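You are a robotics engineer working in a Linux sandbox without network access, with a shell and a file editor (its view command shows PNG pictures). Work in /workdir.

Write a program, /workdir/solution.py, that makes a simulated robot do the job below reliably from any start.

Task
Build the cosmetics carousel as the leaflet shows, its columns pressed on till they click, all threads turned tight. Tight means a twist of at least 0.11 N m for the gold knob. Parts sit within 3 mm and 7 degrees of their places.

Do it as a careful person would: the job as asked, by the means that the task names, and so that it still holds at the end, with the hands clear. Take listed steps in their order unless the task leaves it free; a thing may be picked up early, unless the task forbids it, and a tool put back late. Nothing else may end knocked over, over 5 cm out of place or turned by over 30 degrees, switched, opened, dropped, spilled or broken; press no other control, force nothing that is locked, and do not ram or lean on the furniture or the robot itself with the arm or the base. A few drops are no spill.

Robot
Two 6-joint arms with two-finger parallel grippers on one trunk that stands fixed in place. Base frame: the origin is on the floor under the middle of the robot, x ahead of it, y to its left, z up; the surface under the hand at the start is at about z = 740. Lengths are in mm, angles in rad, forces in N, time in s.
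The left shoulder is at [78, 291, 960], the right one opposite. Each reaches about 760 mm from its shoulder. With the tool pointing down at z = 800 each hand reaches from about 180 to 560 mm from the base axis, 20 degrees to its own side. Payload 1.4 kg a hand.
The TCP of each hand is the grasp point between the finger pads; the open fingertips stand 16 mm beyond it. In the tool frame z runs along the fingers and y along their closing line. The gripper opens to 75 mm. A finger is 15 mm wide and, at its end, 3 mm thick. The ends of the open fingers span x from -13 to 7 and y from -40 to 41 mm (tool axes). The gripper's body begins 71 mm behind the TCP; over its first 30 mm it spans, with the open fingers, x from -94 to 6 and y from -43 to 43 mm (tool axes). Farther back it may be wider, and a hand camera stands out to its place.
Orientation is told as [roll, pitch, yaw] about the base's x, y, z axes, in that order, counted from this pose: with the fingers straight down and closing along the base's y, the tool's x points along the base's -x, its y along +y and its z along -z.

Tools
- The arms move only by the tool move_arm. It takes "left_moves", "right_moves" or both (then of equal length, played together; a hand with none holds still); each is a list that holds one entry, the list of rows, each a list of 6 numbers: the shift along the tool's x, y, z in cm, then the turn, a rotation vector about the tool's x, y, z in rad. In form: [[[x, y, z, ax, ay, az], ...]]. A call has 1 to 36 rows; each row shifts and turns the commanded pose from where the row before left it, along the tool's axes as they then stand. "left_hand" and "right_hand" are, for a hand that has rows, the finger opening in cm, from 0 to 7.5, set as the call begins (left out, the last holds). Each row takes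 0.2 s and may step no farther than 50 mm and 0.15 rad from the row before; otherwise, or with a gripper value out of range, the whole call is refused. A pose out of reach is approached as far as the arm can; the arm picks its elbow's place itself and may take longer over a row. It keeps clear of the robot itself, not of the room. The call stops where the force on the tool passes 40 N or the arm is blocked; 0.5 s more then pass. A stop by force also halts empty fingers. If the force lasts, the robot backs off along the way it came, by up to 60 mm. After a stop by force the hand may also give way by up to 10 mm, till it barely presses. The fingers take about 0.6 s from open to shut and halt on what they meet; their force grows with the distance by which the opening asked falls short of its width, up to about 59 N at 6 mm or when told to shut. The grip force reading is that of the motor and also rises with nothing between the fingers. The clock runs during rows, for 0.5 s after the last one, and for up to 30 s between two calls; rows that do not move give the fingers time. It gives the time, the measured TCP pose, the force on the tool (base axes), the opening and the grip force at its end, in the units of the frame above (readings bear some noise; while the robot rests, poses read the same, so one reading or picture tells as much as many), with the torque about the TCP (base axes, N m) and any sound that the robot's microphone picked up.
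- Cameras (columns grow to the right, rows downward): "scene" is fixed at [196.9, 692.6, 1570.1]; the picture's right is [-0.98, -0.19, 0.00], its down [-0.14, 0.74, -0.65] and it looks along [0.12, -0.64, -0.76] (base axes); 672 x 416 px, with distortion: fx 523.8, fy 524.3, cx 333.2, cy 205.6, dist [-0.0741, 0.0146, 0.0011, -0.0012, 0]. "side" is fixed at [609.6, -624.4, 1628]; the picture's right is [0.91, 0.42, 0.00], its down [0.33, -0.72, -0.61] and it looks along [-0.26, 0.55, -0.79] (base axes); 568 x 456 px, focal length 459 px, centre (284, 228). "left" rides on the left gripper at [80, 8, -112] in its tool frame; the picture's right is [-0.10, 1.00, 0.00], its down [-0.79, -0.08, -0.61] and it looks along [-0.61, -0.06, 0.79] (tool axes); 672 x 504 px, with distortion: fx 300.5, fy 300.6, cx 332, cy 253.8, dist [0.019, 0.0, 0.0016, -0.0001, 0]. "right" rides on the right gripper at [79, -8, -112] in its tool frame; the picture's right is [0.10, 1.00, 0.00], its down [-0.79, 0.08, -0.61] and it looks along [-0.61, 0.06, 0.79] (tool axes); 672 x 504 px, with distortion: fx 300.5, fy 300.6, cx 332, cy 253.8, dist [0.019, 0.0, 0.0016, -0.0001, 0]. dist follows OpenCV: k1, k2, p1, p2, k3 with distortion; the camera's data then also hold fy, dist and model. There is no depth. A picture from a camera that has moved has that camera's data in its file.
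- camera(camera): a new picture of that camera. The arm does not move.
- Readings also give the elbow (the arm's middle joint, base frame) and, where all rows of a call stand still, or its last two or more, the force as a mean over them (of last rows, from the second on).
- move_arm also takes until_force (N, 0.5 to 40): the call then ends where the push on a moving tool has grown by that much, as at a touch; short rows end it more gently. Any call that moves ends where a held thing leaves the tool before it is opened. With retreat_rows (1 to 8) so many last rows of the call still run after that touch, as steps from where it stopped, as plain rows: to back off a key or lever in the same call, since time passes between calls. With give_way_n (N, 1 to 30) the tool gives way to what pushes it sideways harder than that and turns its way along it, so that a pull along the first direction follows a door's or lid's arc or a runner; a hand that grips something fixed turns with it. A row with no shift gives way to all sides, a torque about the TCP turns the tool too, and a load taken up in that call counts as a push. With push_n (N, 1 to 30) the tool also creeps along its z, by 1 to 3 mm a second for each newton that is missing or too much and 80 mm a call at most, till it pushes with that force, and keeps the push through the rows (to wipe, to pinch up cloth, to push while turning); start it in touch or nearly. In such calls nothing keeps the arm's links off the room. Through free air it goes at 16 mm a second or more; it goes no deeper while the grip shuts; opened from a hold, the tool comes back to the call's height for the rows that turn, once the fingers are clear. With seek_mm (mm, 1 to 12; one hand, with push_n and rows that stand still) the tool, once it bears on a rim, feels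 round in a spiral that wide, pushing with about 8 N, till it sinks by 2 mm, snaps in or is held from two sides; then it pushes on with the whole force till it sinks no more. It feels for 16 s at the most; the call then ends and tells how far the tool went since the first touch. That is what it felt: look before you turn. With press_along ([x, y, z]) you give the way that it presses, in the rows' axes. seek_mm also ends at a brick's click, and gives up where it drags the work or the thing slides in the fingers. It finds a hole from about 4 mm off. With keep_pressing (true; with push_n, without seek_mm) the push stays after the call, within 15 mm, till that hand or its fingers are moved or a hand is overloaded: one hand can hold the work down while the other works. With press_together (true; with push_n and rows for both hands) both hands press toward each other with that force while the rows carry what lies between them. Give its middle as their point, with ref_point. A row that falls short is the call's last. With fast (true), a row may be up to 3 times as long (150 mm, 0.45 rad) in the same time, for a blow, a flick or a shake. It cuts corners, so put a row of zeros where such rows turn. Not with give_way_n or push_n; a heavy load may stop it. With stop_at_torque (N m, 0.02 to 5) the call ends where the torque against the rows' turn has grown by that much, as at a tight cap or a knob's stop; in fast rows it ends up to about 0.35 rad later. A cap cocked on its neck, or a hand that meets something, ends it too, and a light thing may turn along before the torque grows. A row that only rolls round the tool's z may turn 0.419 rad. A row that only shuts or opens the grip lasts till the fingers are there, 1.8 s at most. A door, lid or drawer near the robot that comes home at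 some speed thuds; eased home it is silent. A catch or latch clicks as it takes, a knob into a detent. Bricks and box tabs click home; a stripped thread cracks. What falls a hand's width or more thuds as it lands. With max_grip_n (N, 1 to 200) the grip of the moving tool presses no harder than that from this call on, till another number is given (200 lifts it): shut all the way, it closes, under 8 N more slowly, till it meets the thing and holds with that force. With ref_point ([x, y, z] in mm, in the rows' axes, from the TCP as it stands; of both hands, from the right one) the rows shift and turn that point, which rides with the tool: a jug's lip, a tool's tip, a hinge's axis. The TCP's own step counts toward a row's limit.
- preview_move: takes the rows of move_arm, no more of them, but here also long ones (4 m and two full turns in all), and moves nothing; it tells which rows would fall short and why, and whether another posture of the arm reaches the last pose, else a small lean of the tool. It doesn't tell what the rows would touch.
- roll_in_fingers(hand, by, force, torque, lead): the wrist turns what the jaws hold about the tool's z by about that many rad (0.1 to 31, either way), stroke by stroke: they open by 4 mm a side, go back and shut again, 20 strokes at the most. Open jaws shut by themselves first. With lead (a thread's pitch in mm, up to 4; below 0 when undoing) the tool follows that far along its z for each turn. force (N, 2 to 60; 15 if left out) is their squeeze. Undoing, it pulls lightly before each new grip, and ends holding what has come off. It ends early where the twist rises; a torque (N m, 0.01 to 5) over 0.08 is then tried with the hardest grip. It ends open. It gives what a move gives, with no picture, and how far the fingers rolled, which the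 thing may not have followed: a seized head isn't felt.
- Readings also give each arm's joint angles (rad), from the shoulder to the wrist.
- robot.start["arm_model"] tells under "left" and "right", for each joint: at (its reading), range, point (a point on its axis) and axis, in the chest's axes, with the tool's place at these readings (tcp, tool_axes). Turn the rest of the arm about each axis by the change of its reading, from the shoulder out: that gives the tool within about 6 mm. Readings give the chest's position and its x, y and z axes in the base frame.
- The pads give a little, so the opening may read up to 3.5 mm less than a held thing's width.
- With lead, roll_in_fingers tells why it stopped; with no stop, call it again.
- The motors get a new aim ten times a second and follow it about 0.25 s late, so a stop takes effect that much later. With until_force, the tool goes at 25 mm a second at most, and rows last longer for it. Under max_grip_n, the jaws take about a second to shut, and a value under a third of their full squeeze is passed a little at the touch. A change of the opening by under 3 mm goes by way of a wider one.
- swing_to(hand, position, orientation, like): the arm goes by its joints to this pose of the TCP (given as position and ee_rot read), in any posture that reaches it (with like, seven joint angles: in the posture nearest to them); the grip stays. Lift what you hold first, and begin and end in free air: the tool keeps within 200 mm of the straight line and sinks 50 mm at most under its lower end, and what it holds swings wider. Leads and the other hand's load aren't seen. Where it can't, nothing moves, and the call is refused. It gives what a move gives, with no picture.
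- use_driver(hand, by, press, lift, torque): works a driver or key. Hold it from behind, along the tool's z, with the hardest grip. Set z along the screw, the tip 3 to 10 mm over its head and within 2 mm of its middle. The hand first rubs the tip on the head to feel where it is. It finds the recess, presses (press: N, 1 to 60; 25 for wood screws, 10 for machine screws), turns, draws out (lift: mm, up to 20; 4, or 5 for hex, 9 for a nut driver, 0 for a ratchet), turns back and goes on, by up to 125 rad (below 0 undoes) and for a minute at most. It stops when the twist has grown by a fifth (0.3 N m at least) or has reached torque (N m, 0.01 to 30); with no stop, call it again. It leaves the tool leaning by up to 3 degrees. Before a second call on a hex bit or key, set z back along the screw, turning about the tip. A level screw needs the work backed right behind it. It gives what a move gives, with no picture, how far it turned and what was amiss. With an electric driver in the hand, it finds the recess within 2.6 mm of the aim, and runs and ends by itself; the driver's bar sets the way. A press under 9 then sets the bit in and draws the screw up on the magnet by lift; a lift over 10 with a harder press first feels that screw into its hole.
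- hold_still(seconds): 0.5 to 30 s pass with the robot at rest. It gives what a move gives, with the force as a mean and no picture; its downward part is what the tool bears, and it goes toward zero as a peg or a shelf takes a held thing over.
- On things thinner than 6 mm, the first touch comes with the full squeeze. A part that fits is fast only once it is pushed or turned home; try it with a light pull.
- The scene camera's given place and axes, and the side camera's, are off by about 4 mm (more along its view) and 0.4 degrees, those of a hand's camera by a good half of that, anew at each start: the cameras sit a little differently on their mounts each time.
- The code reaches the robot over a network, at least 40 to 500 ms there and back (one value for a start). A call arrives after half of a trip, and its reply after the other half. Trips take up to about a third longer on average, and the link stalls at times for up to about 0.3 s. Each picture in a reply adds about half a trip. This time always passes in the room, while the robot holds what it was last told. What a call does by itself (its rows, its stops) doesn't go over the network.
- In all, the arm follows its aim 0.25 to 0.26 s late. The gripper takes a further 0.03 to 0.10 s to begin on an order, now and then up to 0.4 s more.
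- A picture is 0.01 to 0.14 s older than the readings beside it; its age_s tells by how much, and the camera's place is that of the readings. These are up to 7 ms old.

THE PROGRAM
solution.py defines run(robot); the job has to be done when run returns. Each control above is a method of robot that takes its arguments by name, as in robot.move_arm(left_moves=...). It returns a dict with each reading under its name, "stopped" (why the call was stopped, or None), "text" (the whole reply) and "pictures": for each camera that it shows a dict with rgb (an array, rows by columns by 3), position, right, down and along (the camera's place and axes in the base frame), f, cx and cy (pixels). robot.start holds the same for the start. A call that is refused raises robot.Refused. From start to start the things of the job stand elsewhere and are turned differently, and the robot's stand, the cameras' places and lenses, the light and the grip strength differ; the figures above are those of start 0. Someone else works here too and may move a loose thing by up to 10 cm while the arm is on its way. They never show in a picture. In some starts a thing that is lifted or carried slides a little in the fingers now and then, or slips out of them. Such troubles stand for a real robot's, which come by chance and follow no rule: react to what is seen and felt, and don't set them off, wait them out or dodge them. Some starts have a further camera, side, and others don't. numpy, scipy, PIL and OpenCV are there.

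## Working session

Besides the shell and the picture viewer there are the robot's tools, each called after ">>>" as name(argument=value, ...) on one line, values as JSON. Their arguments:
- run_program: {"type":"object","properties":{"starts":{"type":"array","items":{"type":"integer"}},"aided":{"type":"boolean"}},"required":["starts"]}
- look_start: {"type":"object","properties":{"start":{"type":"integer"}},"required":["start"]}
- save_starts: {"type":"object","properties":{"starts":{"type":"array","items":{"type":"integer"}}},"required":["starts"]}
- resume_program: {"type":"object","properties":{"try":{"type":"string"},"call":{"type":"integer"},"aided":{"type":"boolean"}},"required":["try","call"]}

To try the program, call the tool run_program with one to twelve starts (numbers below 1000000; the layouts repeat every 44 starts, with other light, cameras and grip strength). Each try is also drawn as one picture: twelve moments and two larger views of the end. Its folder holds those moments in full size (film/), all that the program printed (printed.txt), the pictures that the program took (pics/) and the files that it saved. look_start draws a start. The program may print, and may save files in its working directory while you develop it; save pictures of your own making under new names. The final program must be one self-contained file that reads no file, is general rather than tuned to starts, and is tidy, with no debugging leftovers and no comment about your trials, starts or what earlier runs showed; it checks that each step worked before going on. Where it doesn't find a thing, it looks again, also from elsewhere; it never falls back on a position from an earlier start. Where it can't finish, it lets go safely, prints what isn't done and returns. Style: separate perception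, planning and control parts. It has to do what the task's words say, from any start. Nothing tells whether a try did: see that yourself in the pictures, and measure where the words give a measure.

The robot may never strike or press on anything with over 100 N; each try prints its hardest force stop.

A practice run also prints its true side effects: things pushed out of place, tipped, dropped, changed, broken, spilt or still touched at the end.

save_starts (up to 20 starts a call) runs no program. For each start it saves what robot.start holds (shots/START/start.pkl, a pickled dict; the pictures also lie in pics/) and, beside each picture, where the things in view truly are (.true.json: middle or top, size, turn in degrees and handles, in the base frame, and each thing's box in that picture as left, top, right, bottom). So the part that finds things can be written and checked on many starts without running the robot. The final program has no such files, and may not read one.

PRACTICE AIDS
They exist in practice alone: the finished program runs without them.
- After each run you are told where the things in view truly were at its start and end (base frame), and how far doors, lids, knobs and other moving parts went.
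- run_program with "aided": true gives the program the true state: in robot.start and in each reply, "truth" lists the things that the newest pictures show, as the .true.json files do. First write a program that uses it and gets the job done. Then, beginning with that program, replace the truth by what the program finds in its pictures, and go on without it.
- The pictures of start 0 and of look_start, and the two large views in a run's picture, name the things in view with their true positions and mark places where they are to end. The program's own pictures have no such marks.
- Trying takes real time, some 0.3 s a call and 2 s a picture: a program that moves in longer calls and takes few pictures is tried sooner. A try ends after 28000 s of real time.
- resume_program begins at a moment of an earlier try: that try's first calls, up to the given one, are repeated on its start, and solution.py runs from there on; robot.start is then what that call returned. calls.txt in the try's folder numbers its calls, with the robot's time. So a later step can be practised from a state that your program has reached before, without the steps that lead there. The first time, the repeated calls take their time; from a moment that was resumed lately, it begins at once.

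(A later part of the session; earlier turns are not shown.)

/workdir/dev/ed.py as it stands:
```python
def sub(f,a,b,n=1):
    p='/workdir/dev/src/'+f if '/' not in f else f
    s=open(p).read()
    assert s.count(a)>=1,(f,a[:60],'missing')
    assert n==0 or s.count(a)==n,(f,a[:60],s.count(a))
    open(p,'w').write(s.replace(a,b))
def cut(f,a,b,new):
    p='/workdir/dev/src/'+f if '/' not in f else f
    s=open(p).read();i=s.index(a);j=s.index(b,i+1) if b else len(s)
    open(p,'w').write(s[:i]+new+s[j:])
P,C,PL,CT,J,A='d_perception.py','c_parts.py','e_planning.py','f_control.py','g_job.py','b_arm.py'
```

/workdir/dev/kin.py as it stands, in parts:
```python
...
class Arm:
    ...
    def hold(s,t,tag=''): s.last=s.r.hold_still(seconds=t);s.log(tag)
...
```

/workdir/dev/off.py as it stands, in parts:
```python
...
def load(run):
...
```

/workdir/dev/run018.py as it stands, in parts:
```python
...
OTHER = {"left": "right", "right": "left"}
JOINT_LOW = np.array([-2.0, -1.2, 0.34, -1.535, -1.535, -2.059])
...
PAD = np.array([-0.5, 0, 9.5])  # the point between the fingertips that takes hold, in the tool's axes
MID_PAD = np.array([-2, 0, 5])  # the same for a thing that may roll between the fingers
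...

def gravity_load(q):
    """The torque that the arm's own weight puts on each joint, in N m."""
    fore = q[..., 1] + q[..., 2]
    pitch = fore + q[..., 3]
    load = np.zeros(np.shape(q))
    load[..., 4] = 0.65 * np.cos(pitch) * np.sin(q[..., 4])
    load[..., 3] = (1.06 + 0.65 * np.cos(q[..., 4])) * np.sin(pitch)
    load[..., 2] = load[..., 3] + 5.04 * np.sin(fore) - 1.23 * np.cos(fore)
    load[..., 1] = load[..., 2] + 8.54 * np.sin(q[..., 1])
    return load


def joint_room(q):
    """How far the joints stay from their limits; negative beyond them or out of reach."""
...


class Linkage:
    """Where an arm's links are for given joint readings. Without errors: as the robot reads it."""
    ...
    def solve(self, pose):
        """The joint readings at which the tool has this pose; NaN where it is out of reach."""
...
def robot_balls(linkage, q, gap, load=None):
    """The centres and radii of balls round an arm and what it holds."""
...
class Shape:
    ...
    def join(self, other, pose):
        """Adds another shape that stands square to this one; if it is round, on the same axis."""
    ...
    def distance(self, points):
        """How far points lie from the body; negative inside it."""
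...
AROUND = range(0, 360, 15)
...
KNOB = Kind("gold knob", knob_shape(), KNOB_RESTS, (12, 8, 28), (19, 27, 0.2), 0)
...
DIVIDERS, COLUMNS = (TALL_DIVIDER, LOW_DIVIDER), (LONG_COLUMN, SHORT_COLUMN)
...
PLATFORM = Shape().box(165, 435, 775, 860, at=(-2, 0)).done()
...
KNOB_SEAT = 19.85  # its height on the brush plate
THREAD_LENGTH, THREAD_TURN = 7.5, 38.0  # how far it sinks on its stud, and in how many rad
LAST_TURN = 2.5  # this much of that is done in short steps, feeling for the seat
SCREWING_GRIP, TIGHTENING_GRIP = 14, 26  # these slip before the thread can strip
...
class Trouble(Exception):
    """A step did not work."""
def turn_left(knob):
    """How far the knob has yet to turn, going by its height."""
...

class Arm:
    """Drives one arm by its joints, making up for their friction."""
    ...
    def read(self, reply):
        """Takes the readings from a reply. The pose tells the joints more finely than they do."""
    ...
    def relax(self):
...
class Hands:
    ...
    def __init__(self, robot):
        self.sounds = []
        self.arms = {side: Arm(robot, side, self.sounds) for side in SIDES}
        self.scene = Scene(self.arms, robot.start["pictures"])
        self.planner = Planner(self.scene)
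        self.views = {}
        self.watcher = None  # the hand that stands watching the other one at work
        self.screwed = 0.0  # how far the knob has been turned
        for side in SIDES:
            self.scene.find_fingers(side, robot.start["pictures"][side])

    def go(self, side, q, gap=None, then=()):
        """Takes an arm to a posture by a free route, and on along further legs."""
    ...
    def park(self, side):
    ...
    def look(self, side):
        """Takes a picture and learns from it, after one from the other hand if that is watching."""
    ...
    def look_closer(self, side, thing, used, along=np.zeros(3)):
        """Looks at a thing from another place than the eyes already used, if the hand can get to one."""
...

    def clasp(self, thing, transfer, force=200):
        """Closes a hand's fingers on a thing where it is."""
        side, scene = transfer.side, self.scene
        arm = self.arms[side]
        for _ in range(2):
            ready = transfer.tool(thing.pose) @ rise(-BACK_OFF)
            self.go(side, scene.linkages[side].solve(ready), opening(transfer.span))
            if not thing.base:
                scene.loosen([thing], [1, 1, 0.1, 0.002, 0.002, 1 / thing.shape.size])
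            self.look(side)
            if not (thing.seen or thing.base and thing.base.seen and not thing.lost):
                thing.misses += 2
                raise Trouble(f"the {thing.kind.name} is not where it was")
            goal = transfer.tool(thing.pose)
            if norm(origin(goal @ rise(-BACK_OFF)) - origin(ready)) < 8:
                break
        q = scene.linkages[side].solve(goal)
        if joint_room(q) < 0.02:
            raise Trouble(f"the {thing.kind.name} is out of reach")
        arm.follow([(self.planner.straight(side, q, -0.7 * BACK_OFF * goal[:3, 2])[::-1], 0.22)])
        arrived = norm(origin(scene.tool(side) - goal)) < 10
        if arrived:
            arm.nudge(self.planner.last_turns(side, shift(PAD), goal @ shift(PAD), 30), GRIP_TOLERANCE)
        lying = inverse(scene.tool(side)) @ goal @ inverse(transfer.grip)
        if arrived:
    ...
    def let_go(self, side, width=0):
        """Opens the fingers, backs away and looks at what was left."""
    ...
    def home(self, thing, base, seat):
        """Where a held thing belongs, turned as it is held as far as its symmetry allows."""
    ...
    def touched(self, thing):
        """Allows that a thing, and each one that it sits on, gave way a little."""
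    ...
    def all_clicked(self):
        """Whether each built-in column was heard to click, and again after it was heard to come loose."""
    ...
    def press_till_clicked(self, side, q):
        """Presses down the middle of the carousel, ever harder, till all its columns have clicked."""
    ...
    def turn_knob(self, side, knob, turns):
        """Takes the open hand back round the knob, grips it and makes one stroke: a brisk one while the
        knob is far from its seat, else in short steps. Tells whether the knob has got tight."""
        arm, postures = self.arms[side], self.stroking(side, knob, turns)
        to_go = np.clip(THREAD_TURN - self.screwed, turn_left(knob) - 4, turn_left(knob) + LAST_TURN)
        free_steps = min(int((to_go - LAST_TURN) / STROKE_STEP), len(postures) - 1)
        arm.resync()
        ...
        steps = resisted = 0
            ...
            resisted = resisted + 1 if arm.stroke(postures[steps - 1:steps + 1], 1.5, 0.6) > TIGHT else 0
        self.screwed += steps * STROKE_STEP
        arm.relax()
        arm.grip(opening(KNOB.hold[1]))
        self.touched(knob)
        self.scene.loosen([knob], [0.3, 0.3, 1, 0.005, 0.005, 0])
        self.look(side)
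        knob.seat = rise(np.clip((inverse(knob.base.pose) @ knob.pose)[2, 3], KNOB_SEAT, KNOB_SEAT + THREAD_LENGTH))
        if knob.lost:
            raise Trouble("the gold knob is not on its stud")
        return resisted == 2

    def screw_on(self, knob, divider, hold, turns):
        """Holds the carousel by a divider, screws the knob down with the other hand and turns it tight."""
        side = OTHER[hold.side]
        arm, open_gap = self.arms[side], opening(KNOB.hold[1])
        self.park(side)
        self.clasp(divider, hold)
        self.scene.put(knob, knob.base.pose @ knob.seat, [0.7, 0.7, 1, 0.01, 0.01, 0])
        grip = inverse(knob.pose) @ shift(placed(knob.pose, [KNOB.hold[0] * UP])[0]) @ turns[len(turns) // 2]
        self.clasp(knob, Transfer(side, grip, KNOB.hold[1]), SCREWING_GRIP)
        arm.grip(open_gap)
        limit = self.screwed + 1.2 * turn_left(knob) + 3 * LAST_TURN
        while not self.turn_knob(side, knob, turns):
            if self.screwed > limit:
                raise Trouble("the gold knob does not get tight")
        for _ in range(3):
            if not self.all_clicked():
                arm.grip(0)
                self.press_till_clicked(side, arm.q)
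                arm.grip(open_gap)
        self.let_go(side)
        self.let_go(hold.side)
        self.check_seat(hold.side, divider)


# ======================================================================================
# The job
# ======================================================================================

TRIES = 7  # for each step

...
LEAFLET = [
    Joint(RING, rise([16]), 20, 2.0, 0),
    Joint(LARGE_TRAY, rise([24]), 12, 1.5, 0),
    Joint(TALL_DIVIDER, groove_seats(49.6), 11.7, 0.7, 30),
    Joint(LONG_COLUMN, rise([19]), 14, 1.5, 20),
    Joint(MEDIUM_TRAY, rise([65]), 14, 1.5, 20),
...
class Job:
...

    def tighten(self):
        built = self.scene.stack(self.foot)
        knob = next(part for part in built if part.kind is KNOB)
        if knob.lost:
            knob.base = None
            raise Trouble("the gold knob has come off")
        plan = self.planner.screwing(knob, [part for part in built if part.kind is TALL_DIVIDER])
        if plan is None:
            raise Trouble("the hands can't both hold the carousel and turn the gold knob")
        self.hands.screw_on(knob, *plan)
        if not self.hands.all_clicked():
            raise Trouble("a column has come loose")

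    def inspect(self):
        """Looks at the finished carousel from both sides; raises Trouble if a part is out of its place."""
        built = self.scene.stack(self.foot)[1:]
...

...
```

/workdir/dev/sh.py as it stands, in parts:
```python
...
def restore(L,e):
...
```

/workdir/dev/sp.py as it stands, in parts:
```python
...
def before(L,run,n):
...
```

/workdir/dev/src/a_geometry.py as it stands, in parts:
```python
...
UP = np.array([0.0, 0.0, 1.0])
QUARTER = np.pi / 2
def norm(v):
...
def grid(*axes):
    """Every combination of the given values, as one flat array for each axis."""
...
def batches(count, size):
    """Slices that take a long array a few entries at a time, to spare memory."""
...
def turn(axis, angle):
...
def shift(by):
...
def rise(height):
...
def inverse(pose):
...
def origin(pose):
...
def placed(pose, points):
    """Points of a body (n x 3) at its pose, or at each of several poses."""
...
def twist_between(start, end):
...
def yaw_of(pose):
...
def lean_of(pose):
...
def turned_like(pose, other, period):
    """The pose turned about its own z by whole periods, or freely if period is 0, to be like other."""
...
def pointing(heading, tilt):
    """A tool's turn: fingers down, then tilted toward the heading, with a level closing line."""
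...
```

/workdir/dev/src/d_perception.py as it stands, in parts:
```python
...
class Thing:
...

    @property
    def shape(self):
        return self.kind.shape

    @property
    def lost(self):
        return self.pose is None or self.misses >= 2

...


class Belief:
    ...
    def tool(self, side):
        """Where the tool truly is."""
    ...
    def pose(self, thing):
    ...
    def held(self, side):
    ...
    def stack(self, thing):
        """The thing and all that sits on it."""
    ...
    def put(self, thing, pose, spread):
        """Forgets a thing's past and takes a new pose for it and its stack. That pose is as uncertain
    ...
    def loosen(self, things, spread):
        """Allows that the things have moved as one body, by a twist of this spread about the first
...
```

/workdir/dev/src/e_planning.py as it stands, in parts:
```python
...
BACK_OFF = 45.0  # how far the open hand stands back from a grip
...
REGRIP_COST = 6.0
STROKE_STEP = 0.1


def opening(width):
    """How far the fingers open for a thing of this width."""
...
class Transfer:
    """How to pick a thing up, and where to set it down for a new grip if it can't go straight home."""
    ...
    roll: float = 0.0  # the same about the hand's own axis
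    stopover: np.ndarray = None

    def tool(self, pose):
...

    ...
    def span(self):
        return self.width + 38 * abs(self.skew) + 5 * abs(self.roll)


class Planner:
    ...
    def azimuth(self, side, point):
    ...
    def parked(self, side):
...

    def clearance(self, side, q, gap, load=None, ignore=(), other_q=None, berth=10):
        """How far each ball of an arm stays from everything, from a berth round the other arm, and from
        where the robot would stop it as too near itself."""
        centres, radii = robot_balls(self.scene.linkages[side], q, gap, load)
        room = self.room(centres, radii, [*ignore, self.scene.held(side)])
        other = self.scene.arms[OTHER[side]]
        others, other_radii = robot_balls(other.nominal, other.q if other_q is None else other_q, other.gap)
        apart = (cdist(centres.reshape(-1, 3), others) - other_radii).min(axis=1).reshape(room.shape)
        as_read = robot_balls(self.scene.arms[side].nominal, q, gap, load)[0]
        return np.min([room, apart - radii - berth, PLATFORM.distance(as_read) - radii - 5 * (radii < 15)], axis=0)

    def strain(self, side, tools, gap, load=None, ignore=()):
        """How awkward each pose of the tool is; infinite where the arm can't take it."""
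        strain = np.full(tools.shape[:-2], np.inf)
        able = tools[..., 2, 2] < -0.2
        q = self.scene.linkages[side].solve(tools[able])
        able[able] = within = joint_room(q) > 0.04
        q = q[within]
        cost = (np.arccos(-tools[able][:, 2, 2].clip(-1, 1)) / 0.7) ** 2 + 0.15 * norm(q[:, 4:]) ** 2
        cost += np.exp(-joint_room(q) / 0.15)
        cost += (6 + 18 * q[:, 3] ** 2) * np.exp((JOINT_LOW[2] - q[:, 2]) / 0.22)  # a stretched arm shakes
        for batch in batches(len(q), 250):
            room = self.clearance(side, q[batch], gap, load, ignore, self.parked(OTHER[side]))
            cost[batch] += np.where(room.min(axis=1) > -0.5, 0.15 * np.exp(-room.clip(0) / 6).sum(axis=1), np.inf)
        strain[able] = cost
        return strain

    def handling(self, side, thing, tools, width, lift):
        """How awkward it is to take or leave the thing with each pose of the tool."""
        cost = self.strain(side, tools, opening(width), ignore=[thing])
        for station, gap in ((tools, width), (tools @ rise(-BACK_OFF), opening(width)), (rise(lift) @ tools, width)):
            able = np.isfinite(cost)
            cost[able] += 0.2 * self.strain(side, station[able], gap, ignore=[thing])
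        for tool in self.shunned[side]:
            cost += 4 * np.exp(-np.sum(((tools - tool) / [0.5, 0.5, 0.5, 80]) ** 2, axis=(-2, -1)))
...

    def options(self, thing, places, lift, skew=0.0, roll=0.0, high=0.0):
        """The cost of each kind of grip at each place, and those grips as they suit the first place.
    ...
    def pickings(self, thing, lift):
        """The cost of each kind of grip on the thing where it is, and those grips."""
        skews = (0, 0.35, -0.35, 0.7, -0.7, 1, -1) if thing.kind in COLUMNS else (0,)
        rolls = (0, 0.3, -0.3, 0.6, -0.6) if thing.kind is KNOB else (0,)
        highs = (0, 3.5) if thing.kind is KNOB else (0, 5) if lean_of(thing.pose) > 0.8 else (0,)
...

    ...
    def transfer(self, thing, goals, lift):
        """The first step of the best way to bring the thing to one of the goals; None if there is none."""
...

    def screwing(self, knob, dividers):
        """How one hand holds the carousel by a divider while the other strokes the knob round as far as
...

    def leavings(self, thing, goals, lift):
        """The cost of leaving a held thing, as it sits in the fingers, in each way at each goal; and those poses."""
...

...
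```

```bash
cd /workdir; cat > /tmp/t.py <<'E'
exec(open('/workdir/dev/off.py').read())
pts=np.array([(-44,0,z) for z in (-120,-90,-60,-30,0)]+[(0,0,z) for z in (-60,-30,0)]+[(-90,0,-70),(-90,0,-40),(-90,0,0)])
def g(side,q):
    return PLATFORM.distance(placed(Linkage(side).tool(q),pts)).reshape(-1,len(pts)).min(0)
A=[]
for f in sorted(glob.glob('/workdir/runs/01[3-8]*/log.pkl')):
    L=pickle.load(open(f,'rb'))
    for e in L:
        o=e['out'];bad=[(k,v) for k,v in o.items() if 'out of reach' in k]
        if bad and 'body' in bad[0][1]:
            s=bad[0][0].split()[0];a=Arm(types.SimpleNamespace(start=o),s,[]);print('  BAD',f[-19:-8],e['n'],g(s,a.q).round(),o[s+'_position'],o[s+'_ee_rot'],a.gap,a.q,o[s+'_elbow'])
        elif 'aims' in e:A.append((g(e['side'],e['aims']),f[-19:-8],e['n'],o[e['side']+'_position'],o[e['side']+'_ee_rot']))
for i in range(len(pts)):
    for a in sorted(A,key=lambda a:a[0][i])[:2]:print(pts[i],round(a[0][i]),*a[1:])
E
python /tmp/t.py; cat /tmp/rs.txt
```

```text
  BAD 014_start14 74 [77. 54. 42. 41. 41. 46. 45. 45. 62. 60. 60.] [208.0, -394.1, 803.2] [-0.014, -0.019, -1.674] 37.9 [-0.75  0.01  2.6   0.54  0.02  0.93] [77.0, -316.6, 1226.4]
  BAD 7_start8814 606 [ 97.  79.  70.  72.  78.  34.  38.  44. 108. 106. 113.] [207.2, -401.4, 813.6] [0.01, -0.26, 0.665] 40.9 [-0.61 -0.15  2.65  0.57 -0.25 -1.26] [44.5, -288.3, 1224.1]
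  BAD 7_start8814 613 [107.  87.  74.  71.  77.  39.  37.  43. 113. 108. 112.] [206.2, -401.5, 825.5] [0.019, -0.265, 0.656] 40.6 [-0.62 -0.18  2.62  0.64 -0.26 -1.27] [38.0, -282.4, 1219.2]
  BAD _start13225 268 [ 92.  66.  44.  35.  31.  84.  79.  75.  36.   6. -14.] [238.1, -78.0, 814.6] [-0.023, -0.13, -3.117] 17.3 [-1.18  0.69  1.55  0.97  0.11  1.94] [129.4, 125.4, 1164.4]
  BAD _start13225 293 [ 91.  65.  43.  34.  30.  83.  78.  74.  35.   5. -15.] [236.9, -77.4, 814.2] [-0.023, -0.129, -3.123] 17.3 [-1.19  0.69  1.55  0.97  0.11  1.94] [129.5, 127.2, 1164.6]
[ -44    0 -120] 73 014_start14 61 [208.0, -395.7, 804.2] [-0.007, -0.019, -1.71]
[ -44    0 -120] 73 _start13227 622 [314.7, -138.8, 788.7] [0.035, 0.339, 3.121]
[-44   0 -90] 49 014_start14 60 [208.1, -395.8, 804.1] [-0.012, -0.019, -1.758]
[-44   0 -90] 49 014_start14 61 [208.0, -395.7, 804.2] [-0.007, -0.019, -1.71]
[-44   0 -60] 34 014_start14 60 [208.1, -395.8, 804.1] [-0.012, -0.019, -1.758]
[-44   0 -60] 35 014_start14 61 [208.0, -395.7, 804.2] [-0.007, -0.019, -1.71]
[-44   0 -30] 33 014_start14 60 [208.1, -395.8, 804.1] [-0.012, -0.019, -1.758]
[-44   0 -30] 35 014_start14 61 [208.0, -395.7, 804.2] [-0.007, -0.019, -1.71]
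[-44   0   0] 31 /013_start0 491 [211.7, 252.2, 796.9] [0.059, -0.558, 1.939]
[-44   0   0] 33 014_start14 60 [208.1, -395.8, 804.1] [-0.012, -0.019, -1.758]
[  0   0 -60] 27 _start13225 257 [198.2, -77.4, 833.9] [0.026, -0.263, 0.018]
[  0   0 -60] 27 _start13225 299 [185.0, -68.4, 835.2] [0.077, -0.244, -0.028]
[  0   0 -30] 12 _start13225 299 [185.0, -68.4, 835.2] [0.077, -0.244, -0.028]
[  0   0 -30] 13 _start13225 274 [184.6, -69.3, 835.0] [0.077, -0.242, -0.026]
[0 0 0] 20 _start13225 299 [185.0, -68.4, 835.2] [0.077, -0.244, -0.028]
[0 0 0] 20 _start13225 274 [184.6, -69.3, 835.0] [0.077, -0.242, -0.026]
[-90   0 -70] 23 _start13227 620 [299.5, -138.8, 830.8] [0.036, 0.344, 3.119]
[-90   0 -70] 30 _start13227 622 [314.7, -138.8, 788.7] [0.035, 0.339, 3.121]
[-90   0 -40] 17 _start13225 266 [241.1, -76.9, 835.0] [-0.028, -0.133, -3.113]
[-90   0 -40] 17 _start13225 291 [241.2, -76.7, 836.0] [-0.031, -0.133, -3.114]
[-90   0   0] -12 _start13225 266 [241.1, -76.9, 835.0] [-0.028, -0.133, -3.113]
[-90   0   0] -11 _start13225 291 [241.2, -76.7, 836.0] [-0.031, -0.133, -3.114]
```

```bash
cd /workdir; cat > /tmp/e.py <<'E'
exec(open('/workdir/dev/ed.py').read())
sub(A,'''

def gravity_load(q):''','''PALM = np.transpose(grid([-94, -44, 6], [-33, 33], [-45]))  # the robot keeps these points off its own body


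def gravity_load(q):''')
cut(PL,"    def clearance(","    def handling(",'''    def clearance(self, side, q, gap, load=None, ignore=(), other_q=None, berth=10):
        """How far each ball of an arm stays from everything, from a berth round the other arm, and from
        where the robot would stop it as too near itself."""
        arm, other = self.scene.arms[side], self.scene.arms[OTHER[side]]
        centres, radii = robot_balls(self.scene.linkages[side], q, gap, load)
        room = self.room(centres, radii, [*ignore, self.scene.held(side)])
        other_posture = (other.q, other.gap) if other_q is None else (other_q, 0)
        others, other_radii = robot_balls(self.scene.linkages[other.side], *other_posture)
        apart = (cdist(centres.reshape(-1, 3), others) - other_radii).min(axis=1).reshape(room.shape)
        as_read = PLATFORM.distance(robot_balls(arm.nominal, q, gap, load)[0]) - 5 * (radii < 15)
        palm = PLATFORM.distance(placed(arm.nominal.tool(q), PALM)) - 12
        return np.concatenate([np.min([room, apart - radii - berth, as_read - radii], axis=0), palm], axis=-1)

    def strain(self, side, tools, gap, ignore=(), dip=0.2):
        """How awkward each pose of the tool is; infinite where the arm can't take it, or where the
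        fingers point down by less than dip."""
        strain = np.full(tools.shape[:-2], np.inf)
        able = tools[..., 2, 2] < -dip
        q = self.scene.linkages[side].solve(tools[able])
        able[able] = within = joint_room(q) > 0.04
        q = q[within]
        cost = (np.arccos(-tools[able][:, 2, 2].clip(-1, 1)) / 0.7) ** 2 + 0.15 * norm(q[:, 4:]) ** 2
        cost += np.exp(-joint_room(q) / 0.15)
        cost += (6 + 18 * q[:, 3] ** 2) * np.exp((JOINT_LOW[2] - q[:, 2]) / 0.22)  # a stretched arm shakes
        for batch in batches(len(q), 250):
            room = self.clearance(side, q[batch], gap, None, ignore, self.parked(OTHER[side]))
            overlap = np.interp(room.min(axis=1), [-2.5, -0.5], [12, 0], left=np.inf)
            cost[batch] += overlap + 0.15 * np.exp(-room.clip(0) / 6).sum(axis=1)
        strain[able] = cost
        return strain

''')
cut(PL,"    def handling(","        for tool in self.shunned",'''    def handling(self, side, thing, tools, width, lift, dip=0.2):
        """How awkward it is to take or leave the thing with each pose of the tool."""
        cost = self.strain(side, tools, opening(width), [thing], dip)
        for station, gap in ((tools, width), (tools @ rise(-BACK_OFF), opening(width)), (rise(lift) @ tools, width)):
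            able = np.isfinite(cost)
            cost[able] += 0.2 * self.strain(side, station[able], gap, [thing], dip)
''')
sub(PL,'''        skews = (0, 0.35, -0.35, 0.7, -0.7, 1, -1) if thing.kind in COLUMNS else (0,)
''','''        lying = abs(thing.pose[2, 2]) < 0.8
        skews = (0, 0.35, -0.35) + lying * (0.7, -0.7, 1, -1) if thing.kind in COLUMNS else (0,)
'''.replace("lying * (","int(lying) * ("))
cut(PL,"    def screwing(","    def leavings(",'''    def screwing(self, knob):
        """How one hand holds the brush plate by its rim while the other strokes the knob round as far as
        it can: the hold, and the stroke as the tool's poses about the knob's head. None if there is no way."""
        plate, head = knob.base, placed(knob.pose, [KNOB.hold[0] * UP])[0]
        heading, roll = grid(np.radians(AROUND), [QUARTER, -QUARTER])
        pinches = rise(RIM_HEIGHT) @ pointing(heading, QUARTER) @ turn(Z, roll) @ shift(-PAD - RIM_RADIUS * UP)
        best, best_score = None, -np.inf
        for side, other in OTHER.items():
            headings = self.azimuth(side, head) + STROKE_STEP * np.arange(16, -17, -1)
            tilts = np.radians(np.arange(0, 76, 7.5))
            turns = pointing(headings, tilts[:, None]) @ shift(-MID_PAD)
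            q = self.scene.linkages[side].solve(shift(head) @ turns)
            able = (joint_room(q) > 0.15) & (q[..., 2] > 0.7)
            holds = Transfer(other, pinches, RIM_THICKNESS, spare=10)
            costs = self.handling(other, plate, holds.tool(plate.pose), holds.span, 0, dip=-0.2)
            for pinch, cost in zip(pinches[np.isfinite(costs)], costs[np.isfinite(costs)]):
                free, holding = able.copy(), self.scene.linkages[other].solve(plate.pose @ pinch)
                free[able] = self.clearance(side, q[able], opening(KNOB.hold[1]), None, [knob], holding, 5).min(axis=1) > 3
                for tilt, row, free_row in zip(tilts, turns, free):
                    stretches = np.cumsum(~free_row)
                    stroke = row[free_row & (stretches == np.bincount(stretches, free_row).argmax())]
                    score = np.log(len(stroke) + 1) - 0.5 * tilt ** 2 - 0.1 * cost
                    if len(stroke) > 6 and score > best_score:
                        best, best_score = (replace(holds, grip=pinch), stroke), score
        return best

''')
sub(PL,"STROKE_STEP = 0.1\n","STROKE_STEP = 0.1\nRIM_RADIUS, RIM_HEIGHT, RIM_THICKNESS = 41.0, 1.0, 4.4  # where the brush plate is held; rather low, so as not to lift it\n")
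sub(PL,"    stopover: np.ndarray = None\n","    spare: float = 0.0  # how much wider than usual the fingers open\n    stopover: np.ndarray = None\n")
sub(PL,"self.width + 38 * abs(self.skew)","self.width + self.spare + 38 * abs(self.skew)")
E
python /tmp/e.py; python dev/tr.py 018_start13227 60 420 | cut -c1-1500 | grep -n "td" | sed -n 1,8p; cat /tmp/rs.txt
```

```text
2:82 193s td5 [323. 83. 752.] l 4 tilt 15 l lt1:69/43 t(-1 0 -6 -3) g(0, 200) 2.9 l lt1:69/46 td5*:83/51 r lt1:67/78 td5*:83/77 ACROSS True [0.3 0.1 -0.1 -0.1 0.2 0.1] r lt1:66/78 td5*:82/78 l lt1:81/74 td5*:90/51 t(17 1 4 5) t(16 -0 2 2) r lt1:66/78 td5*:84/77 l lt1:83/74 td5*:91/51 t(17 1 0 1) low 2.0 -2.3 r lt1:68/75 td5*:63/63 l lt1:81/66 td5*:84/37 s2.6 p4 g(16.9,) 16.9 r lt1:61/74 l lt1:77/79 OK [0.8 -0.1 1.5 -0.9 -0.0 -0.4]
3:114 243s td6 [323. 117. 752.] l 4 tilt 15 l lt1:74/48 t(-0 -4 -5 -4) g(0, 200) 3.0 l lt1:75/50 td6*:79/51 r lt1:70/23 td6*:73/59 ACROSS True [-0.0 0.0 -0.1 0.1 0.2 -0.4] r lt1:70/23 td6*:74/58 l lt1:75/61 td6*:90/51 t(14 5 -1 12) t(15 2 -5 1) r lt1:72/23 td6*:72/58 l lt1:75/61 td6*:91/51 t(15 2 -0 6) t(14 1 2 4) low 1.1 r lt1!:76/20 td6*:70/48 l lt1:71/60 td6*:92/42 s10.3 r lt1:70/21 td6*:70/61 ACROSS True [-0.2 -0.1 0.5 0.1 -0.5 -0.1] r lt1!:67/19 td6*:71/58 r lt1!:68/19 td6*:71/58 l lt1:75/62 td6*:90/51 t(12 -2 -11 0) t(12 -1 -1 -2) r lt1!:74/20 td6*:68/59 l lt1:76/61 td6*:92/51 t(13 -0 -0 1) low 1.9 1.3 r lt1!:70/15 td6*:64/48 l lt1:73/60 td6*:91/42 s10.4 r lt1:72/21 td6*:70/62 ACROSS True [-0.5 -0.1 0.3 0.1 -0.6 -0.2] r lt1!:73/19 td6*:70/59 r lt1!:73/19 td6*:69/59 l lt1:77/61 td6*:93/52 t(16 3 -1 3) t(16 -0 -1 2) low 2.7 2.1 r lt1!:72/17 td6*:69/48 l lt1:74/60 td6*:89/52 s12.1 r lt1!:75/20 td6*:68/67 ACROSS True [-0.6 0. -0.1 0.0 -0.5 0.0] r lt1!:67/17 td6*:71/59 r lt1!:67/17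 td6*:71/58 l lt1:74/62 td6*:89/51 t(10 -3 -4 -2) t(9 -0 -1 -2) low 2.6 2.2 r lt1!:70/14 td6*:59/48 l lt1:75/58 td6*:90/42 s10.0 r lt1!:70/16 td6*:70/62 ACROSS True [-0.5 -0.1 0.5 0.1 -0.6 -0.0] r lt1!:74/14 td6*:71/59 r lt1!:75/14 td6*:73/58 l lt1:76/61 td6*:92/51 t(13 2 -7 -2) t(13 3 -1 -3) r lt1!:75/14 td6*:71/59 l lt1:77/61 td6*:98/51 t(13 3 0 -3) t(13 -1 2 -2) low 1.7 1.1 r lt1!:81/11 td6*:63/47 l lt1:73/60 td6*:88/51 s11.6 r lt1:67/21 td6*:76/79 ACROSS True [1.2 -0.1 0.4 0.1 0.5 0.1] r lt1!:72/
4:251 433s TROUBLE the tall divider does not go in r lt1:69/24 td6*:63/57 ACROSS True [0.2 -0.1 0.1 0.1 0.2 -0.1] r lt1:69/24 td6*:61/56 l lt1:77/61 td6*:88/52 t(12 -0 -4 -1) t(11 -2 2 -1) r lt1:71/24 td6*:66/56 l lt1:77/60 td6*:94/51 t(12 -0 1 2) t(12 -0 -1 2) low 1.4 0.8 r lt1!:67/20 td6*:65/44 l lt1:76/60 td6*:83/42 s9.9 r lt1!:70/20 td6*:79/82 ACROSS True [0.4 -0.0 -0.1 0.0 -0.5 -0.0] r lt1!:74/16 td6*:69/70 r lt1!:72/16 td6*:69/70 l lt1:76/61 td6*:89/51 t(10 4 -8 -5) t(10 1 -3 0) r lt1!:73/16 td6*:72/72 l lt1:78/61 td6*:93/51 t(11 0 -2 -1) t(10 1 1 -0) low 1.5 1.3 r lt1!:68/13 td6*:70/51 l lt1:75/58 td6*:87/43 s7.6 r lt1!:85/11 td6*:82/71 ACROSS True [0.1 0.0 0.1 -0.0 -0.1 0. ] r lt1!:76/8 td6*:69/65 r lt1!:76/8 td6*:70/65 l lt1:78/61 td6*:93/52 t(10 4 -4 -3) t(10 -1 1 -3) r lt1!:77/8 td6*:67/65 l lt1:79/61 td6*:89/52 t(10 0 1 0) t(10 2 -0 -0) low 2.1 0.8 r lt1!:68/6 td6*:62/47 l lt1:83/54 td6*:86/38 s0.8 p4 g(17.0,) 17.1 r lt1!:25/5 l lt1:74/72 OK [1.1 -0.1 1.6 0.1 2.7 -0.1]
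5:328 546s td7 [323. 152. 752.] l 4 tilt 23 l lt1:67/48 t(-1 4 -6 1) g(0, 200) 3.2 l lt1:68/51 td7*:85/52 r lt1:71/53 td7*:86/77 ACROSS True [0.0 -0.2 0.1 0.2 0.2 0.0] r lt1:72/52 td7*:81/77 l lt1:84/57 td7*:85/52 t(9 4 -7 7) t(10 8 1 3) r lt1:77/52 td7*:59/77 l lt1:85/57 td7*:91/52 t(9 9 2 3) t(9 -1 -0 2) low -1.1 r lt1:75/51 td7*:74/57 l lt1:84/58 td7*:87/29 s1.3 p4 g(17.2,) 17.1 r lt1:73/52 l lt1:81/63 OK [0.2 -0.2 1.9 -0.3 -0.1 0.4]
6:366 610s td8 [323. 186. 752.] l 4 tilt 15 l lt1:92/30 t(-2 3 6 8) g(0, 200) 3.2 l lt1:93/26 td8*:81/32 r lt1!:50/30 td8*:56/76 ACROSS True [-3.0 0.2 1.3 -0.1 -1.7 -0.3] r lt1:55/27 td8*:53/74 l lt1:93/39 td8*:81/30 t(9 -7 16 12) t(9 2 1 -0) r lt1!:54/29 td8*:58/79 SLIDE True l lt1:91/39 td8*:88/34 t(-24 30 -34 1) SLIDE False r lt1:57/31 td8*!:41/87 l lt1:89/47 td8*:93/42 t(14 6 -2 -1) t(14 1 -2 -1) low 0.8 SLIDE False r lt1:51/26 td8*!:38/67 l lt1!:78/41 td8*:75/37 s6.3 p4 g(17.2,) 17.1 r lt1:65/24 l lt1:81/54 r lt1!:75/16 l lt1:78/59 r lt1:76/21 td8!:53/93 l lt1:77/57
8:415 691s td8 [445. -22. 784.] r 4 tilt 30 r lt1:71/59 t(-1 2 -3 -1) g(0, 200) 3.3
```

```bash
cd /workdir; cat dev/dv.py; grep -n "short" runs/018_start13227/trace.txt | sed -n 3,16p | cut -c1-70; cat > /tmp/t.py <<'E'
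exec(open('/workdir/dev/sh.py').read())
run='018_start13227';L=load(run)
for e in L[120:420]:
    if 'state' in e and e['side']=='left':
        sc=restore(L,e).scene;t=sc.held('left')
        if t is None:continue
        lt=sc.things[1];seats=lt.pose@LEAFLET[2].seats;p=sc.pose(t);s=seats[norm(origin(seats-p)).argmin()];p=turned_like(p,s,np.pi);r=inverse(s)@p
        if r[2,3]<16:print(e['n'],placed(r,[[-36.5,0,0],[36.5,0,0]]).round(1).tolist(),(twist_between(np.eye(4),r)[3:]*57).round(1),'seat dir',round(57*yaw_of(s)),origin(s).round(),sc.arms['left'].q)
E
python /tmp/t.py
```

```text
# believed divider poses before and after each insertion
import sys;A=sys.argv[1:];sys.argv=['x']
exec(open('/workdir/dev/sh.py').read())
for run in A:
    L=load(run);ns=[int(l.split()[0]) for l in open(f'/workdir/runs/{run}/trace.txt') if '  short' in l]
    for n in sorted(set(ns)):
        e=[e for e in L if 'state' in e and e['n']<n][-1];sc=restore(L,e).scene
        t=sc.held(L[n].get('side'))
        if not t or t.kind not in DIVIDERS or 'aims' not in L[n]:continue
        b=sc.things[1 if t.kind is TALL_DIVIDER else 2];lk=sc.linkages[t.holder];R=49.6 if t.kind is TALL_DIVIDER else 39.6;h=R-13.1
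        pre=[x for x in L[:n] if x.get('side')==t.holder and 'q' in x][-1];o=''
        for q,sl in((pre['q'],sc.arms[t.holder].slack),(L[n]['q'],L[n]['slack'])):
            P=inverse(b.pose)@lk.tool(q,sl)@t.pose;a=np.round(np.arctan2(P[1,3],P[0,3])/QUARTER)*QUARTER;S=turn(Z,a)@shift([R,0,3])
            c=placed(inverse(S)@P,[[-h,0,0],[h,0,0]]);c=c[np.argsort(c[:,0])]-[[-h,0,0],[h,0,0]];o+=' | in %4.1f %4.1f %4.1f out %4.1f %4.1f %4.1f'%tuple(c.ravel())
        near=(b.pose@S)[:3,0]@unit(origin(lk.base-b.pose))
        print(run[-2:],n,t.kind.name[0],'%4.1f'%near,o,((L[n]['q']-pre['q'])*1e3).round().astype(int))
31:77 186s   short 0.6 [ 0.4 -0.1  0.5]
32:77 186s   short 0.6 [ 0.4 -0.1  0.5]
56:106 230s   short 2.6 [-0.5 -0.8  0.7]
57:106 230s   short 2.6 [-0.5 -0.8  0.7]
82:146 295s   short 10.3 [-1.3  0.9  4.7]
83:146 295s   short 10.3 [-1.3  0.9  4.7]
98:167 322s   short 10.4 [ 0.4 -0.3  5.3]
99:167 322s   short 10.4 [ 0.4 -0.3  5.3]
110:183 343s   short 12.1 [-0.4  1.4  5.7]
111:183 343s   short 12.1 [-0.4  1.4  5.7]
122:202 368s   short 10.0 [1.  0.1 4.2]
123:202 368s   short 10.0 [1.  0.1 4.2]
138:225 396s   short 11.6 [ 0.8 -1.2  4.4]
139:225 396s   short 11.6 [ 0.8 -1.2  4.4]
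122 [[44.9, -99.5, 11.3], [117.9, -99.9, 11.7]] [-0.7 -0.3 -0.3] seat dir -179 [404.  18. 775.] [-0.61  0.25  2.09  0.56 -0.1  -0.57]
146 [[-35.7, -1.9, 10.5], [37.3, -1.9, 8.7]] [-0.1  1.4  0. ] seat dir 90 [453.  68. 775.] [-0.5   0.74  1.35  0.88  0.32  1.09]
167 [[-36.2, -1.6, 10.7], [36.7, -1.0, 8.2]] [-0.5  1.9  0.4] seat dir 89 [453.  69. 775.] [-0.5   0.73  1.37  0.86  0.33  1.09]
183 [[-36.6, 0.8, 12.3], [36.3, 0.6, 9.8]] [ 0.4  2.  -0.2] seat dir 89 [454.  69. 775.] [-0.5   0.73  1.35  0.88  0.34  1.11]
202 [[-36.7, -1.6, 10.3], [36.2, 0.0, 7.2]] [-0.7  2.4  1.2] seat dir 88 [455.  69. 776.] [-0.5   0.72  1.38  0.85  0.34  1.11]
225 [[-36.7, -1.4, 11.9], [36.2, -0.1, 8.3]] [-0.5  2.8  1.1] seat dir 87 [456.  69. 776.] [-0.5   0.74  1.36  0.88  0.33  1.13]
244 [[-37.1, -0.8, 10.8], [35.8, -0.1, 6.8]] [-0.9  3.2  0.5] seat dir 86 [456.  69. 776.] [-0.5   0.74  1.35  0.88  0.34  1.15]
273 [[-36.2, -1.3, 10.1], [36.7, -0.5, 8.0]] [0.  1.7 0.6] seat dir 85 [457.  69. 776.] [-0.49  0.76  1.32  0.91  0.34  1.16]
296 [[-36.9, -1.3, 8.0], [35.9, 0.2, 4.4]] [-0.3  2.8  1.2] seat dir 84 [458.  69. 775.] [-0.5   0.76  1.33  0.89  0.34  1.17]
320 [[-37.8, -0.9, 0.8], [35.1, 0.4, 0.1]] [0.1 0.6 1. ] seat dir 83 [459.  69. 774.] [-0.49  0.77  1.33  0.88  0.34  1.2 ]
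336 [[59.4, -121.1, 12.0], [132.0, -113.0, 11.0]] [-0.7  0.7  6.3] seat dir 172 [404.  25. 775.] [-0.55  0.1   2.3   0.38 -0.16 -0.5 ]
358 [[-36.4, -0.4, 1.4], [36.6, -0.2, 1.0]] [0.1 0.3 0.1] seat dir -7 [503.  13. 775.] [-0.59  0.94  1.03  0.79 -0.12 -0.43]
374 [[96.2, 186.4, 10.5], [105.3, 114.0, 10.3]] [  0.2   0.1 -82.4] seat dir 83 [459.  68. 775.] [-0.31  0.58  1.72  1.07  0.13 -0.28]
382 [[-39.4, 0.9, 15.6], [33.5, 2.0, 13.6]] [0.1 1.5 0.8] seat dir -96 [448. -30. 776.] [-0.54  0.82  1.27  0.9   0.29 -1.99]
387 [[-27.8, 1.0, -1.4], [44.3, 0.8, 9.8]] [-0.9 -8.7 -0.2] seat dir -96 [448. -30. 776.] [-0.54  0.82  1.27  0.89  0.31 -1.98]
399 [[-35.0, 1.2, 2.9], [37.9, -0.7, 6.6]] [-0.4 -2.9 -1.6] seat dir -95 [449. -31. 775.] [-0.59  0.86  1.15  1.02  0.15 -2.02]
```

```bash
cd /workdir; cat > dev/st.py <<'E'
# attempts per part
import sys,glob,re
for f in sorted(glob.glob(f'/workdir/runs/{sys.argv[1]}/trace.txt')):
    o=[];last=None
    for l in open(f):
        w=l.split()
        if len(w)<3:continue
        if w[2]=='TRANSFER':o.append(' '+re.sub(r'\d','',w[3])+'>'*('via' in l))
        if w[2]=='low' and o:o.append('.')
        if w[2]=='TROUBLE':o.append('!')
    print(f.split('/')[-2][9:],w[1],''.join(o))
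E
python dev/st.py '01[78]*'; cat /tmp/rs.txt; ps aux | grep rs.py | head -2
```

```text
8811 193s  gr. lt
8814 1659s  gr. lt. td. td. td. td. lc. mt. ld!. ld. ld.!. ld. sc. st. sc. bp! bp! sc bp. gk. td gk
8816 1513s  gr. lt. td. td. td. td. lc. mt. ld. ld. ld. ld. sc. st. sc> sc! sc.. bp. gk> gk.. td gk
8822 217s  gr! gr. sc>
8823 1507s  gr. lc> lt. td. td. td. td. lc. mt. ld. ld. ld. ld. sc. st. sc. bp. gk. td gk
8824 1582s  gr.. lt. td. td. td. td. lc. mt. ld. ld. ld. ld. sc. st! st. sc. bp. gk>! gk.. td gk
8826 175s  gr. sc>
8829 250s  gr. lc> lt. td
8832 1682s  gr! gr! gr. sc> lt. td. td. td. td. lc. mt.. ld. ld. ld. ld. sc.. st. sc. bp. gk. td gk
8838 143s  gr.
8839 206s  gr. lt.
8841 171s  gr. lt
13211 1611s  gr. lt. td. td. td. td. lc. mt. ld. ld. ld. ld. sc. st. sc. bp. gk> gk. td gk
13215 1608s  gr. lt. td. td. td. td. lc. mt. ld. ld. ld. ld. sc. st. sc. bp. gk. td gk!
13222 1879s  gr! gr. sc> gk> lc> lt> lt. td. td. lt td. td. lc. mt. ld. ld. mt ld. ld. sc. st. sc. bp. gk. td gk! td gk! td gk! td gk! td! td! td!!
13225 620s  gr. lt. td. td. td. td. lc. mt. ld! ld! ld! ld! ld! ld! ld!!
13226 1556s  gr. sc> lt. td. td. td. td. lc.. mt. ld. ld. ld. ld. sc. st. sc. sc bp. gk. td gk
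13227 2101s  gr. lt. td. td......!... td. td.! td. lc. mt. ld. ld. ld. ld. sc. st. sc. bp. gk. td gk! td gk! td! td gk! td gk! td gk! td gk!!
13228 1562s  gr. lt. td. td. td. td. lc. mt. ld. ld. ld. ld. sc. st. sc. bp. gk. td gk!
13229 1584s  gr. lc> lt. td. td. td. td. lc. mt. ld. ld. ld. ld. sc! sc! sc! sc! sc! sc! sc. st. sc. bp. gk. td gk!
13234 1688s  gr. lc> sc> lt. td. td.. td. td. lc. mt. ld! ld. ld. ld. ld. sc> sc. st. sc. bp. gk. td gk
13238 749s  gr. sc>! sc> gk> lt. td. td. td. td> td.. lc.
13239 1125s  gr. lt. td. td. td. td.. lc. mt. ld. ld. mt ld. ld. sc> sc.. st.! st!!!!! sc>!!
13241 1534s  gr. lt. td. td. td. td. lc. mt. ld. ld. ld. ld. sc. st. sc!! sc.. bp. gk! gk. td gk
agent    27029  0.0  0.0   4320  2652 ?        S    01:50   0:00 grep rs.py
```

```bash
cd /workdir; python dev/tr.py 018_start13239 430 900 'g\(|s-?\d' | cut -c1-260; python dev/tr.py 018_start13241 380 560 'g\(|s-?\d' | cut -c1-260 | head -12;  python dev/tr.py 018_start13222 0 60 'g\(|s-?\d' | cut -c1-260
```

```text
 s2.3 g(17.1,) 17.2
440 727s ld10 [394. -253. 752.] r 4 tilt 30 g(0, 200) 2.8 ACROSS True [0.5 0.0 -0.1 -0.1 0.9 0.1] s1.3 g(16.8,) 17.1
487 802s sc18 [705. -300. 749.] r 22 tilt 46 via g(0, 200) 21.3 g(39.2,) 39.1
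503 833s sc18 [529. -336. 759.] r 22 tilt 15 g(0, 200) 21.0 s11.4 ACROSS True [-0.1 -0.0 0.9 0.1 -1.1 0.0] s0.8 REPLY {heard: snap} None g(39.0,) 38.9
541 906s st14 [404. 233. 748.] r 14 tilt 45 g(0, 200) 12.9 s1.7 g(30.8,) 30.7
570 956s TROUBLE no hand can bring the short column to its place SEARCH sc17 (array([731., -167., 751.]), np.float64(1.6))
576 976s st14 [520. -104. 914.] r 14 tilt 30 g(0, 200) 13.0 SPIN 48 g(31.0,) 30.5
586 997s TROUBLE no hand can bring the short column to its place SEARCH sc17 (array([715., -130., 748.]), np.float64(1.6))
593 1017s TROUBLE no hand can bring the short column to its place SEARCH sc17 (array([715., -131., 747.]), np.float64(1.6))
600 1041s TROUBLE no hand can bring the short column to its place SEARCH sc17 (array([718., -130., 747.]), np.float64(1.6))
606 1063s TROUBLE no hand can bring the short column to its place SEARCH sc17 (array([717., -129., 745.]), np.float64(1.6))
612 1086s TROUBLE no hand can bring the short column to its place SEARCH sc17 (array([698., -187., 781.]), np.float64(2.2))
618 1107s sc17 [698. -187. 781.] r 22 tilt 62 via
622 1125s TROUBLE the short column is not where it was
622 1125s TROUBLE the short column is not in its place
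 ACROSS True [0.1 0.1 -0.1 -0.1 0.2 -0.0] s0.4 g(17.1,) 16.9
414 716s sc17 [491. -240. 748.] r 22 tilt 30 g(0, 200) 20.9 s2.8 REPLY {heard: snap} None g(38.9,) 39.0
437 758s st14 [369. 333. 747.] l 14 tilt 44 g(0, 200) 12.8 s1.4 g(30.8,) 30.9
464 808s sc18 [718. 83. 740.] l 22 tilt 53 skew-1
467 819s TROUBLE the short column is out of reach
467 819s TROUBLE no hand can bring the short column to its place SEARCH sc18 (array([711., 92., 746.]), np.float64(0.2))
473 839s sc18 [711. 92. 746.] l 22 tilt 58 skew0.3 g(0, 200) 21.2 s14.2 ACROSS True [-3.0 0.0 5. -0.8 -8.0 -0.3] s1.9 REPLY {heard: snap} None g(39.1,) 39.1
518 917s bp3 [448. -357. 748.] r 24 tilt 37 g(0, 200) 22.7 s1.6 g(40.7,) 41.0
545 966s gk19 [712. -45. 740.] r 27 tilt 51
548 979s TROUBLE the gold knob is not where it was SEARCH gk19 (array([714., -42., 740.]), np.float64(0.0))
555 994s gk19 [714. -42. 740.] r 27 tilt 52
 CHECKPOINT survey lost:
30 62s gr15 [541. -313. 748.] r 58 tilt 22
33 97s TROUBLE the glide ring is not where it was SEARCH gr15 (array([632., -304., 748.]), np.float64(0.0))
39 107s gr15 [632. -304. 748.] r 58 tilt 30 g(0, 200) 55.8 s0.3 g(73.8,) 73.6
59 140s sc18 [676. -76. 748.] r 22 tilt 45 skew0.3 via
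```

```bash
cd /workdir; cat > /tmp/e.py <<'E'
exec(open('/workdir/dev/ed.py').read())
cut(CT,"    def clasp(","        q = scene.linkages[side].solve(goal)",'''    def poise(self, thing, transfer):
        """Brings the open hand to just before its grip on a thing; gives the tool's pose for that grip."""
        goal = transfer.tool(thing.pose)
        ready = self.scene.linkages[transfer.side].solve(goal @ rise(-BACK_OFF))
        self.go(transfer.side, ready, opening(transfer.span))
        return goal

    def clasp(self, thing, transfer, force=200):
        """Closes a hand's fingers on a thing where it is; gives its pose in the tool's axes just before."""
        side, scene = transfer.side, self.scene
        arm = self.arms[side]
        for _ in range(2):
            aimed = self.poise(thing, transfer)
            if not thing.base:
                scene.loosen([thing], [1, 1, 0.1, 0.002, 0.002, 1 / thing.shape.size])
            eye = self.look(side).eye
            if not thing.confirmed and not thing.misses:
                self.look_closer(side, thing, [eye])
                aimed = self.poise(thing, transfer) if thing.confirmed else None
            if not thing.confirmed:
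                thing.misses += 2
                raise Trouble(f"the {thing.kind.name} is not where it was")
            goal = transfer.tool(thing.pose)
            if norm(origin(goal - aimed)) < 8:
                break
''')
sub(P,'''    @property
    def seated(self):''','''    @property
    def confirmed(self):
        """Whether the newest picture showed the thing, or at least what it sits on."""
        return self.seen or bool(self.base) and self.base.seen and not self.lost

    @property
    def seated(self):''')
cut(CT,"        self.screwed += steps * STROKE_STEP","",'''        self.screwed += steps * STROKE_STEP
        arm.relax()
        arm.grip(opening(KNOB.hold[1]))
        self.follow_knob(side, knob, steps * STROKE_STEP)
        return resisted == 2

    def follow_knob(self, side, knob, angle):
        """Takes in that the knob has been turned by an angle, and looks how far it has sunk."""
        knob.pose = knob.pose @ rise(-min(angle, turn_left(knob)) / THREAD_TURN * THREAD_LENGTH)
        self.touched(knob)
        self.scene.loosen([knob], [0.3, 0.3, 1, 0.005, 0.005, 0])
        self.look(side)
        knob.seat = rise(np.clip((inverse(knob.base.pose) @ knob.pose)[2, 3], KNOB_SEAT, KNOB_SEAT + THREAD_LENGTH))
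        if knob.lost:
            raise Trouble("the gold knob is not on its stud")

    def screw_on(self, knob, hold, turns):
        """Holds the brush plate, screws the knob down with the other hand and turns it tight."""
        side = OTHER[hold.side]
        self.park(side)
        self.clasp(knob.base, hold)
        self.scene.put(knob, knob.base.pose @ knob.seat, [0.7, 0.7, 1, 0.01, 0.01, 0])
        grip = inverse(knob.pose) @ shift(placed(knob.pose, [KNOB.hold[0] * UP])[0]) @ turns[len(turns) // 2]
        self.clasp(knob, Transfer(side, grip, KNOB.hold[1]), SCREWING_GRIP)
        self.arms[side].grip(opening(KNOB.hold[1]))
        limit = self.screwed + 1.2 * turn_left(knob) + 3 * LAST_TURN
        while not self.turn_knob(side, knob, turns):
            if self.screwed > limit:
                raise Trouble("the gold knob does not get tight")
        self.tight = True
        self.let_go(side)
        self.let_go(hold.side, hold.span)

    def press_down(self, top, transfer):
        """Presses the whole carousel together by its top part."""
        side = transfer.side
        self.park(OTHER[side])
        self.clasp(top, transfer)
        with suppress(Trouble):
            self.press_till_clicked(side, self.arms[side].q)
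        self.let_go(side)
        if not self.all_clicked():
            raise Trouble("a column has come loose")
''')
sub(CT,"        self.screwed = 0.0  # how far the knob has been turned\n","        self.screwed, self.tight = 0.0, False  # how far the knob has been turned, and whether it is tight\n")
cut(J,"    def tighten(","    def inspect(",'''    def tighten(self):
        """Screws the knob tight, then makes sure that this has left all the joints pressed home."""
        knob = next(part for part in self.scene.stack(self.foot) if part.kind is KNOB)
        if knob.lost:
            knob.base, self.hands.screwed, self.hands.tight = None, 0.0, False
            raise Trouble("the gold knob has come off")
        if not self.hands.tight:
            plan = self.planner.screwing(knob)
            if plan is None:
                raise Trouble("the hands can't both hold the carousel and turn the gold knob")
            self.hands.screw_on(knob, *plan)
        costs, transfers = self.planner.options(knob, knob.pose[None], 0)
        self.hands.press_down(knob, transfers[costs.argmin()])

''')
E
python /tmp/e.py; cat > dev/sc.py <<'E'
exec(open('/workdir/dev/sh.py').read())
for run in sys.argv[1:]:
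    N=[int(l.split()[0]) for l in open(f'/workdir/runs/{run}/trace.txt') if 'CHECKPOINT gk' in l]
    if not N:continue
    L=load(run);job=restore(L,[e for e in L if 'state' in e and e['n']<=N[-1]][-1]);k=job.scene.things[19];t0=time.time();p=job.planner.screwing(k)
    if p is None:print(run,origin(k.pose).round(),None);continue
    h,s=p;q=job.scene.linkages[h.side].solve(h.tool(k.base.pose));c,tr=job.planner.options(k,k.pose[None],0);t=tr[c.argmin()]
    print(run[9:],origin(k.pose).round(),h.side,q,'stroke',len(s),'tilt',round(180-57.3*lean_of(s[0])),'| press',t.side,t.width,round(180-57.3*lean_of(t.grip)),round(c.min(),1),round(time.time()-t0,1))
E
python dev/sc.py $(ls runs/01[78]*/log.pkl | cut -d/ -f2); cat /tmp/rs.txt
```

```text
8814 [ 374. -130.  998.] left [-1.29  0.59  2.17 -1.14 -0.82  1.55] stroke 25 tilt 30 | press right 27 22 1.0 0.5
8816 [ 428. -117.  996.] left [-1.17  0.63  2.1  -1.12 -0.74  1.59] stroke 23 tilt 30 | press right 27 34 1.3 0.4
8823 [ 426. -139.  999.] left [-0.61  0.61  2.12 -1.25  0.61 -1.53] stroke 25 tilt 37 | press right 27 30 1.3 0.4
8824 [ 530.   11. 1001.] right [ 0.26  0.65  2.08 -1.15 -0.8   1.58] stroke 20 tilt 60 | press left 27 49 2.9 0.3
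8832 [515. -27. 997.] left [-0.35  0.57  2.23 -1.25  0.57 -1.6 ] stroke 17 tilt 45 | press right 27 45 2.6 0.4
13211 [ 465. -132.  997.] left [-1.06  0.63  2.08 -1.18 -0.46  1.52] stroke 23 tilt 37 | press right 27 34 1.6 0.4
13215 [461. -29. 998.] left [-1.1   0.65  2.06 -1.11 -1.04  1.55] stroke 21 tilt 37 | press right 27 37 2.0 0.4
13222 [ 578. -159.  998.] left [-0.64  0.82  1.72 -0.94  0.02 -1.6 ] stroke 17 tilt 45 | press right 27 45 2.6 0.3
13226 [514.  20. 998.] right [ 0.32  0.57  2.22 -1.26 -0.63  1.56] stroke 19 tilt 52 | press left 27 45 2.7 0.4
13227 [452.  21. 997.] right [ 1.1   0.57  2.19 -1.17  1.01 -1.48] stroke 21 tilt 37 | press left 27 37 2.0 0.4
13228 [411.  25. 998.] right [ 1.19  0.5   2.34 -1.29  0.99 -1.54] stroke 23 tilt 37 | press left 27 34 1.6 0.3
13229 [529. -73. 998.] left [-0.48  0.61  2.13 -1.16  0.35 -1.59] stroke 19 tilt 45 | press right 27 45 2.5 0.4
13234 [365.  12. 998.] left [-1.29  0.43  2.46 -1.28 -1.18  1.52] stroke 22 tilt 30 | press left 27 30 1.5 0.3
13241 [518. -27. 998.] left [-0.38  0.59  2.2  -1.17  0.43 -1.57] stroke 19 tilt 45 | press right 27 45 2.4 0.4
```

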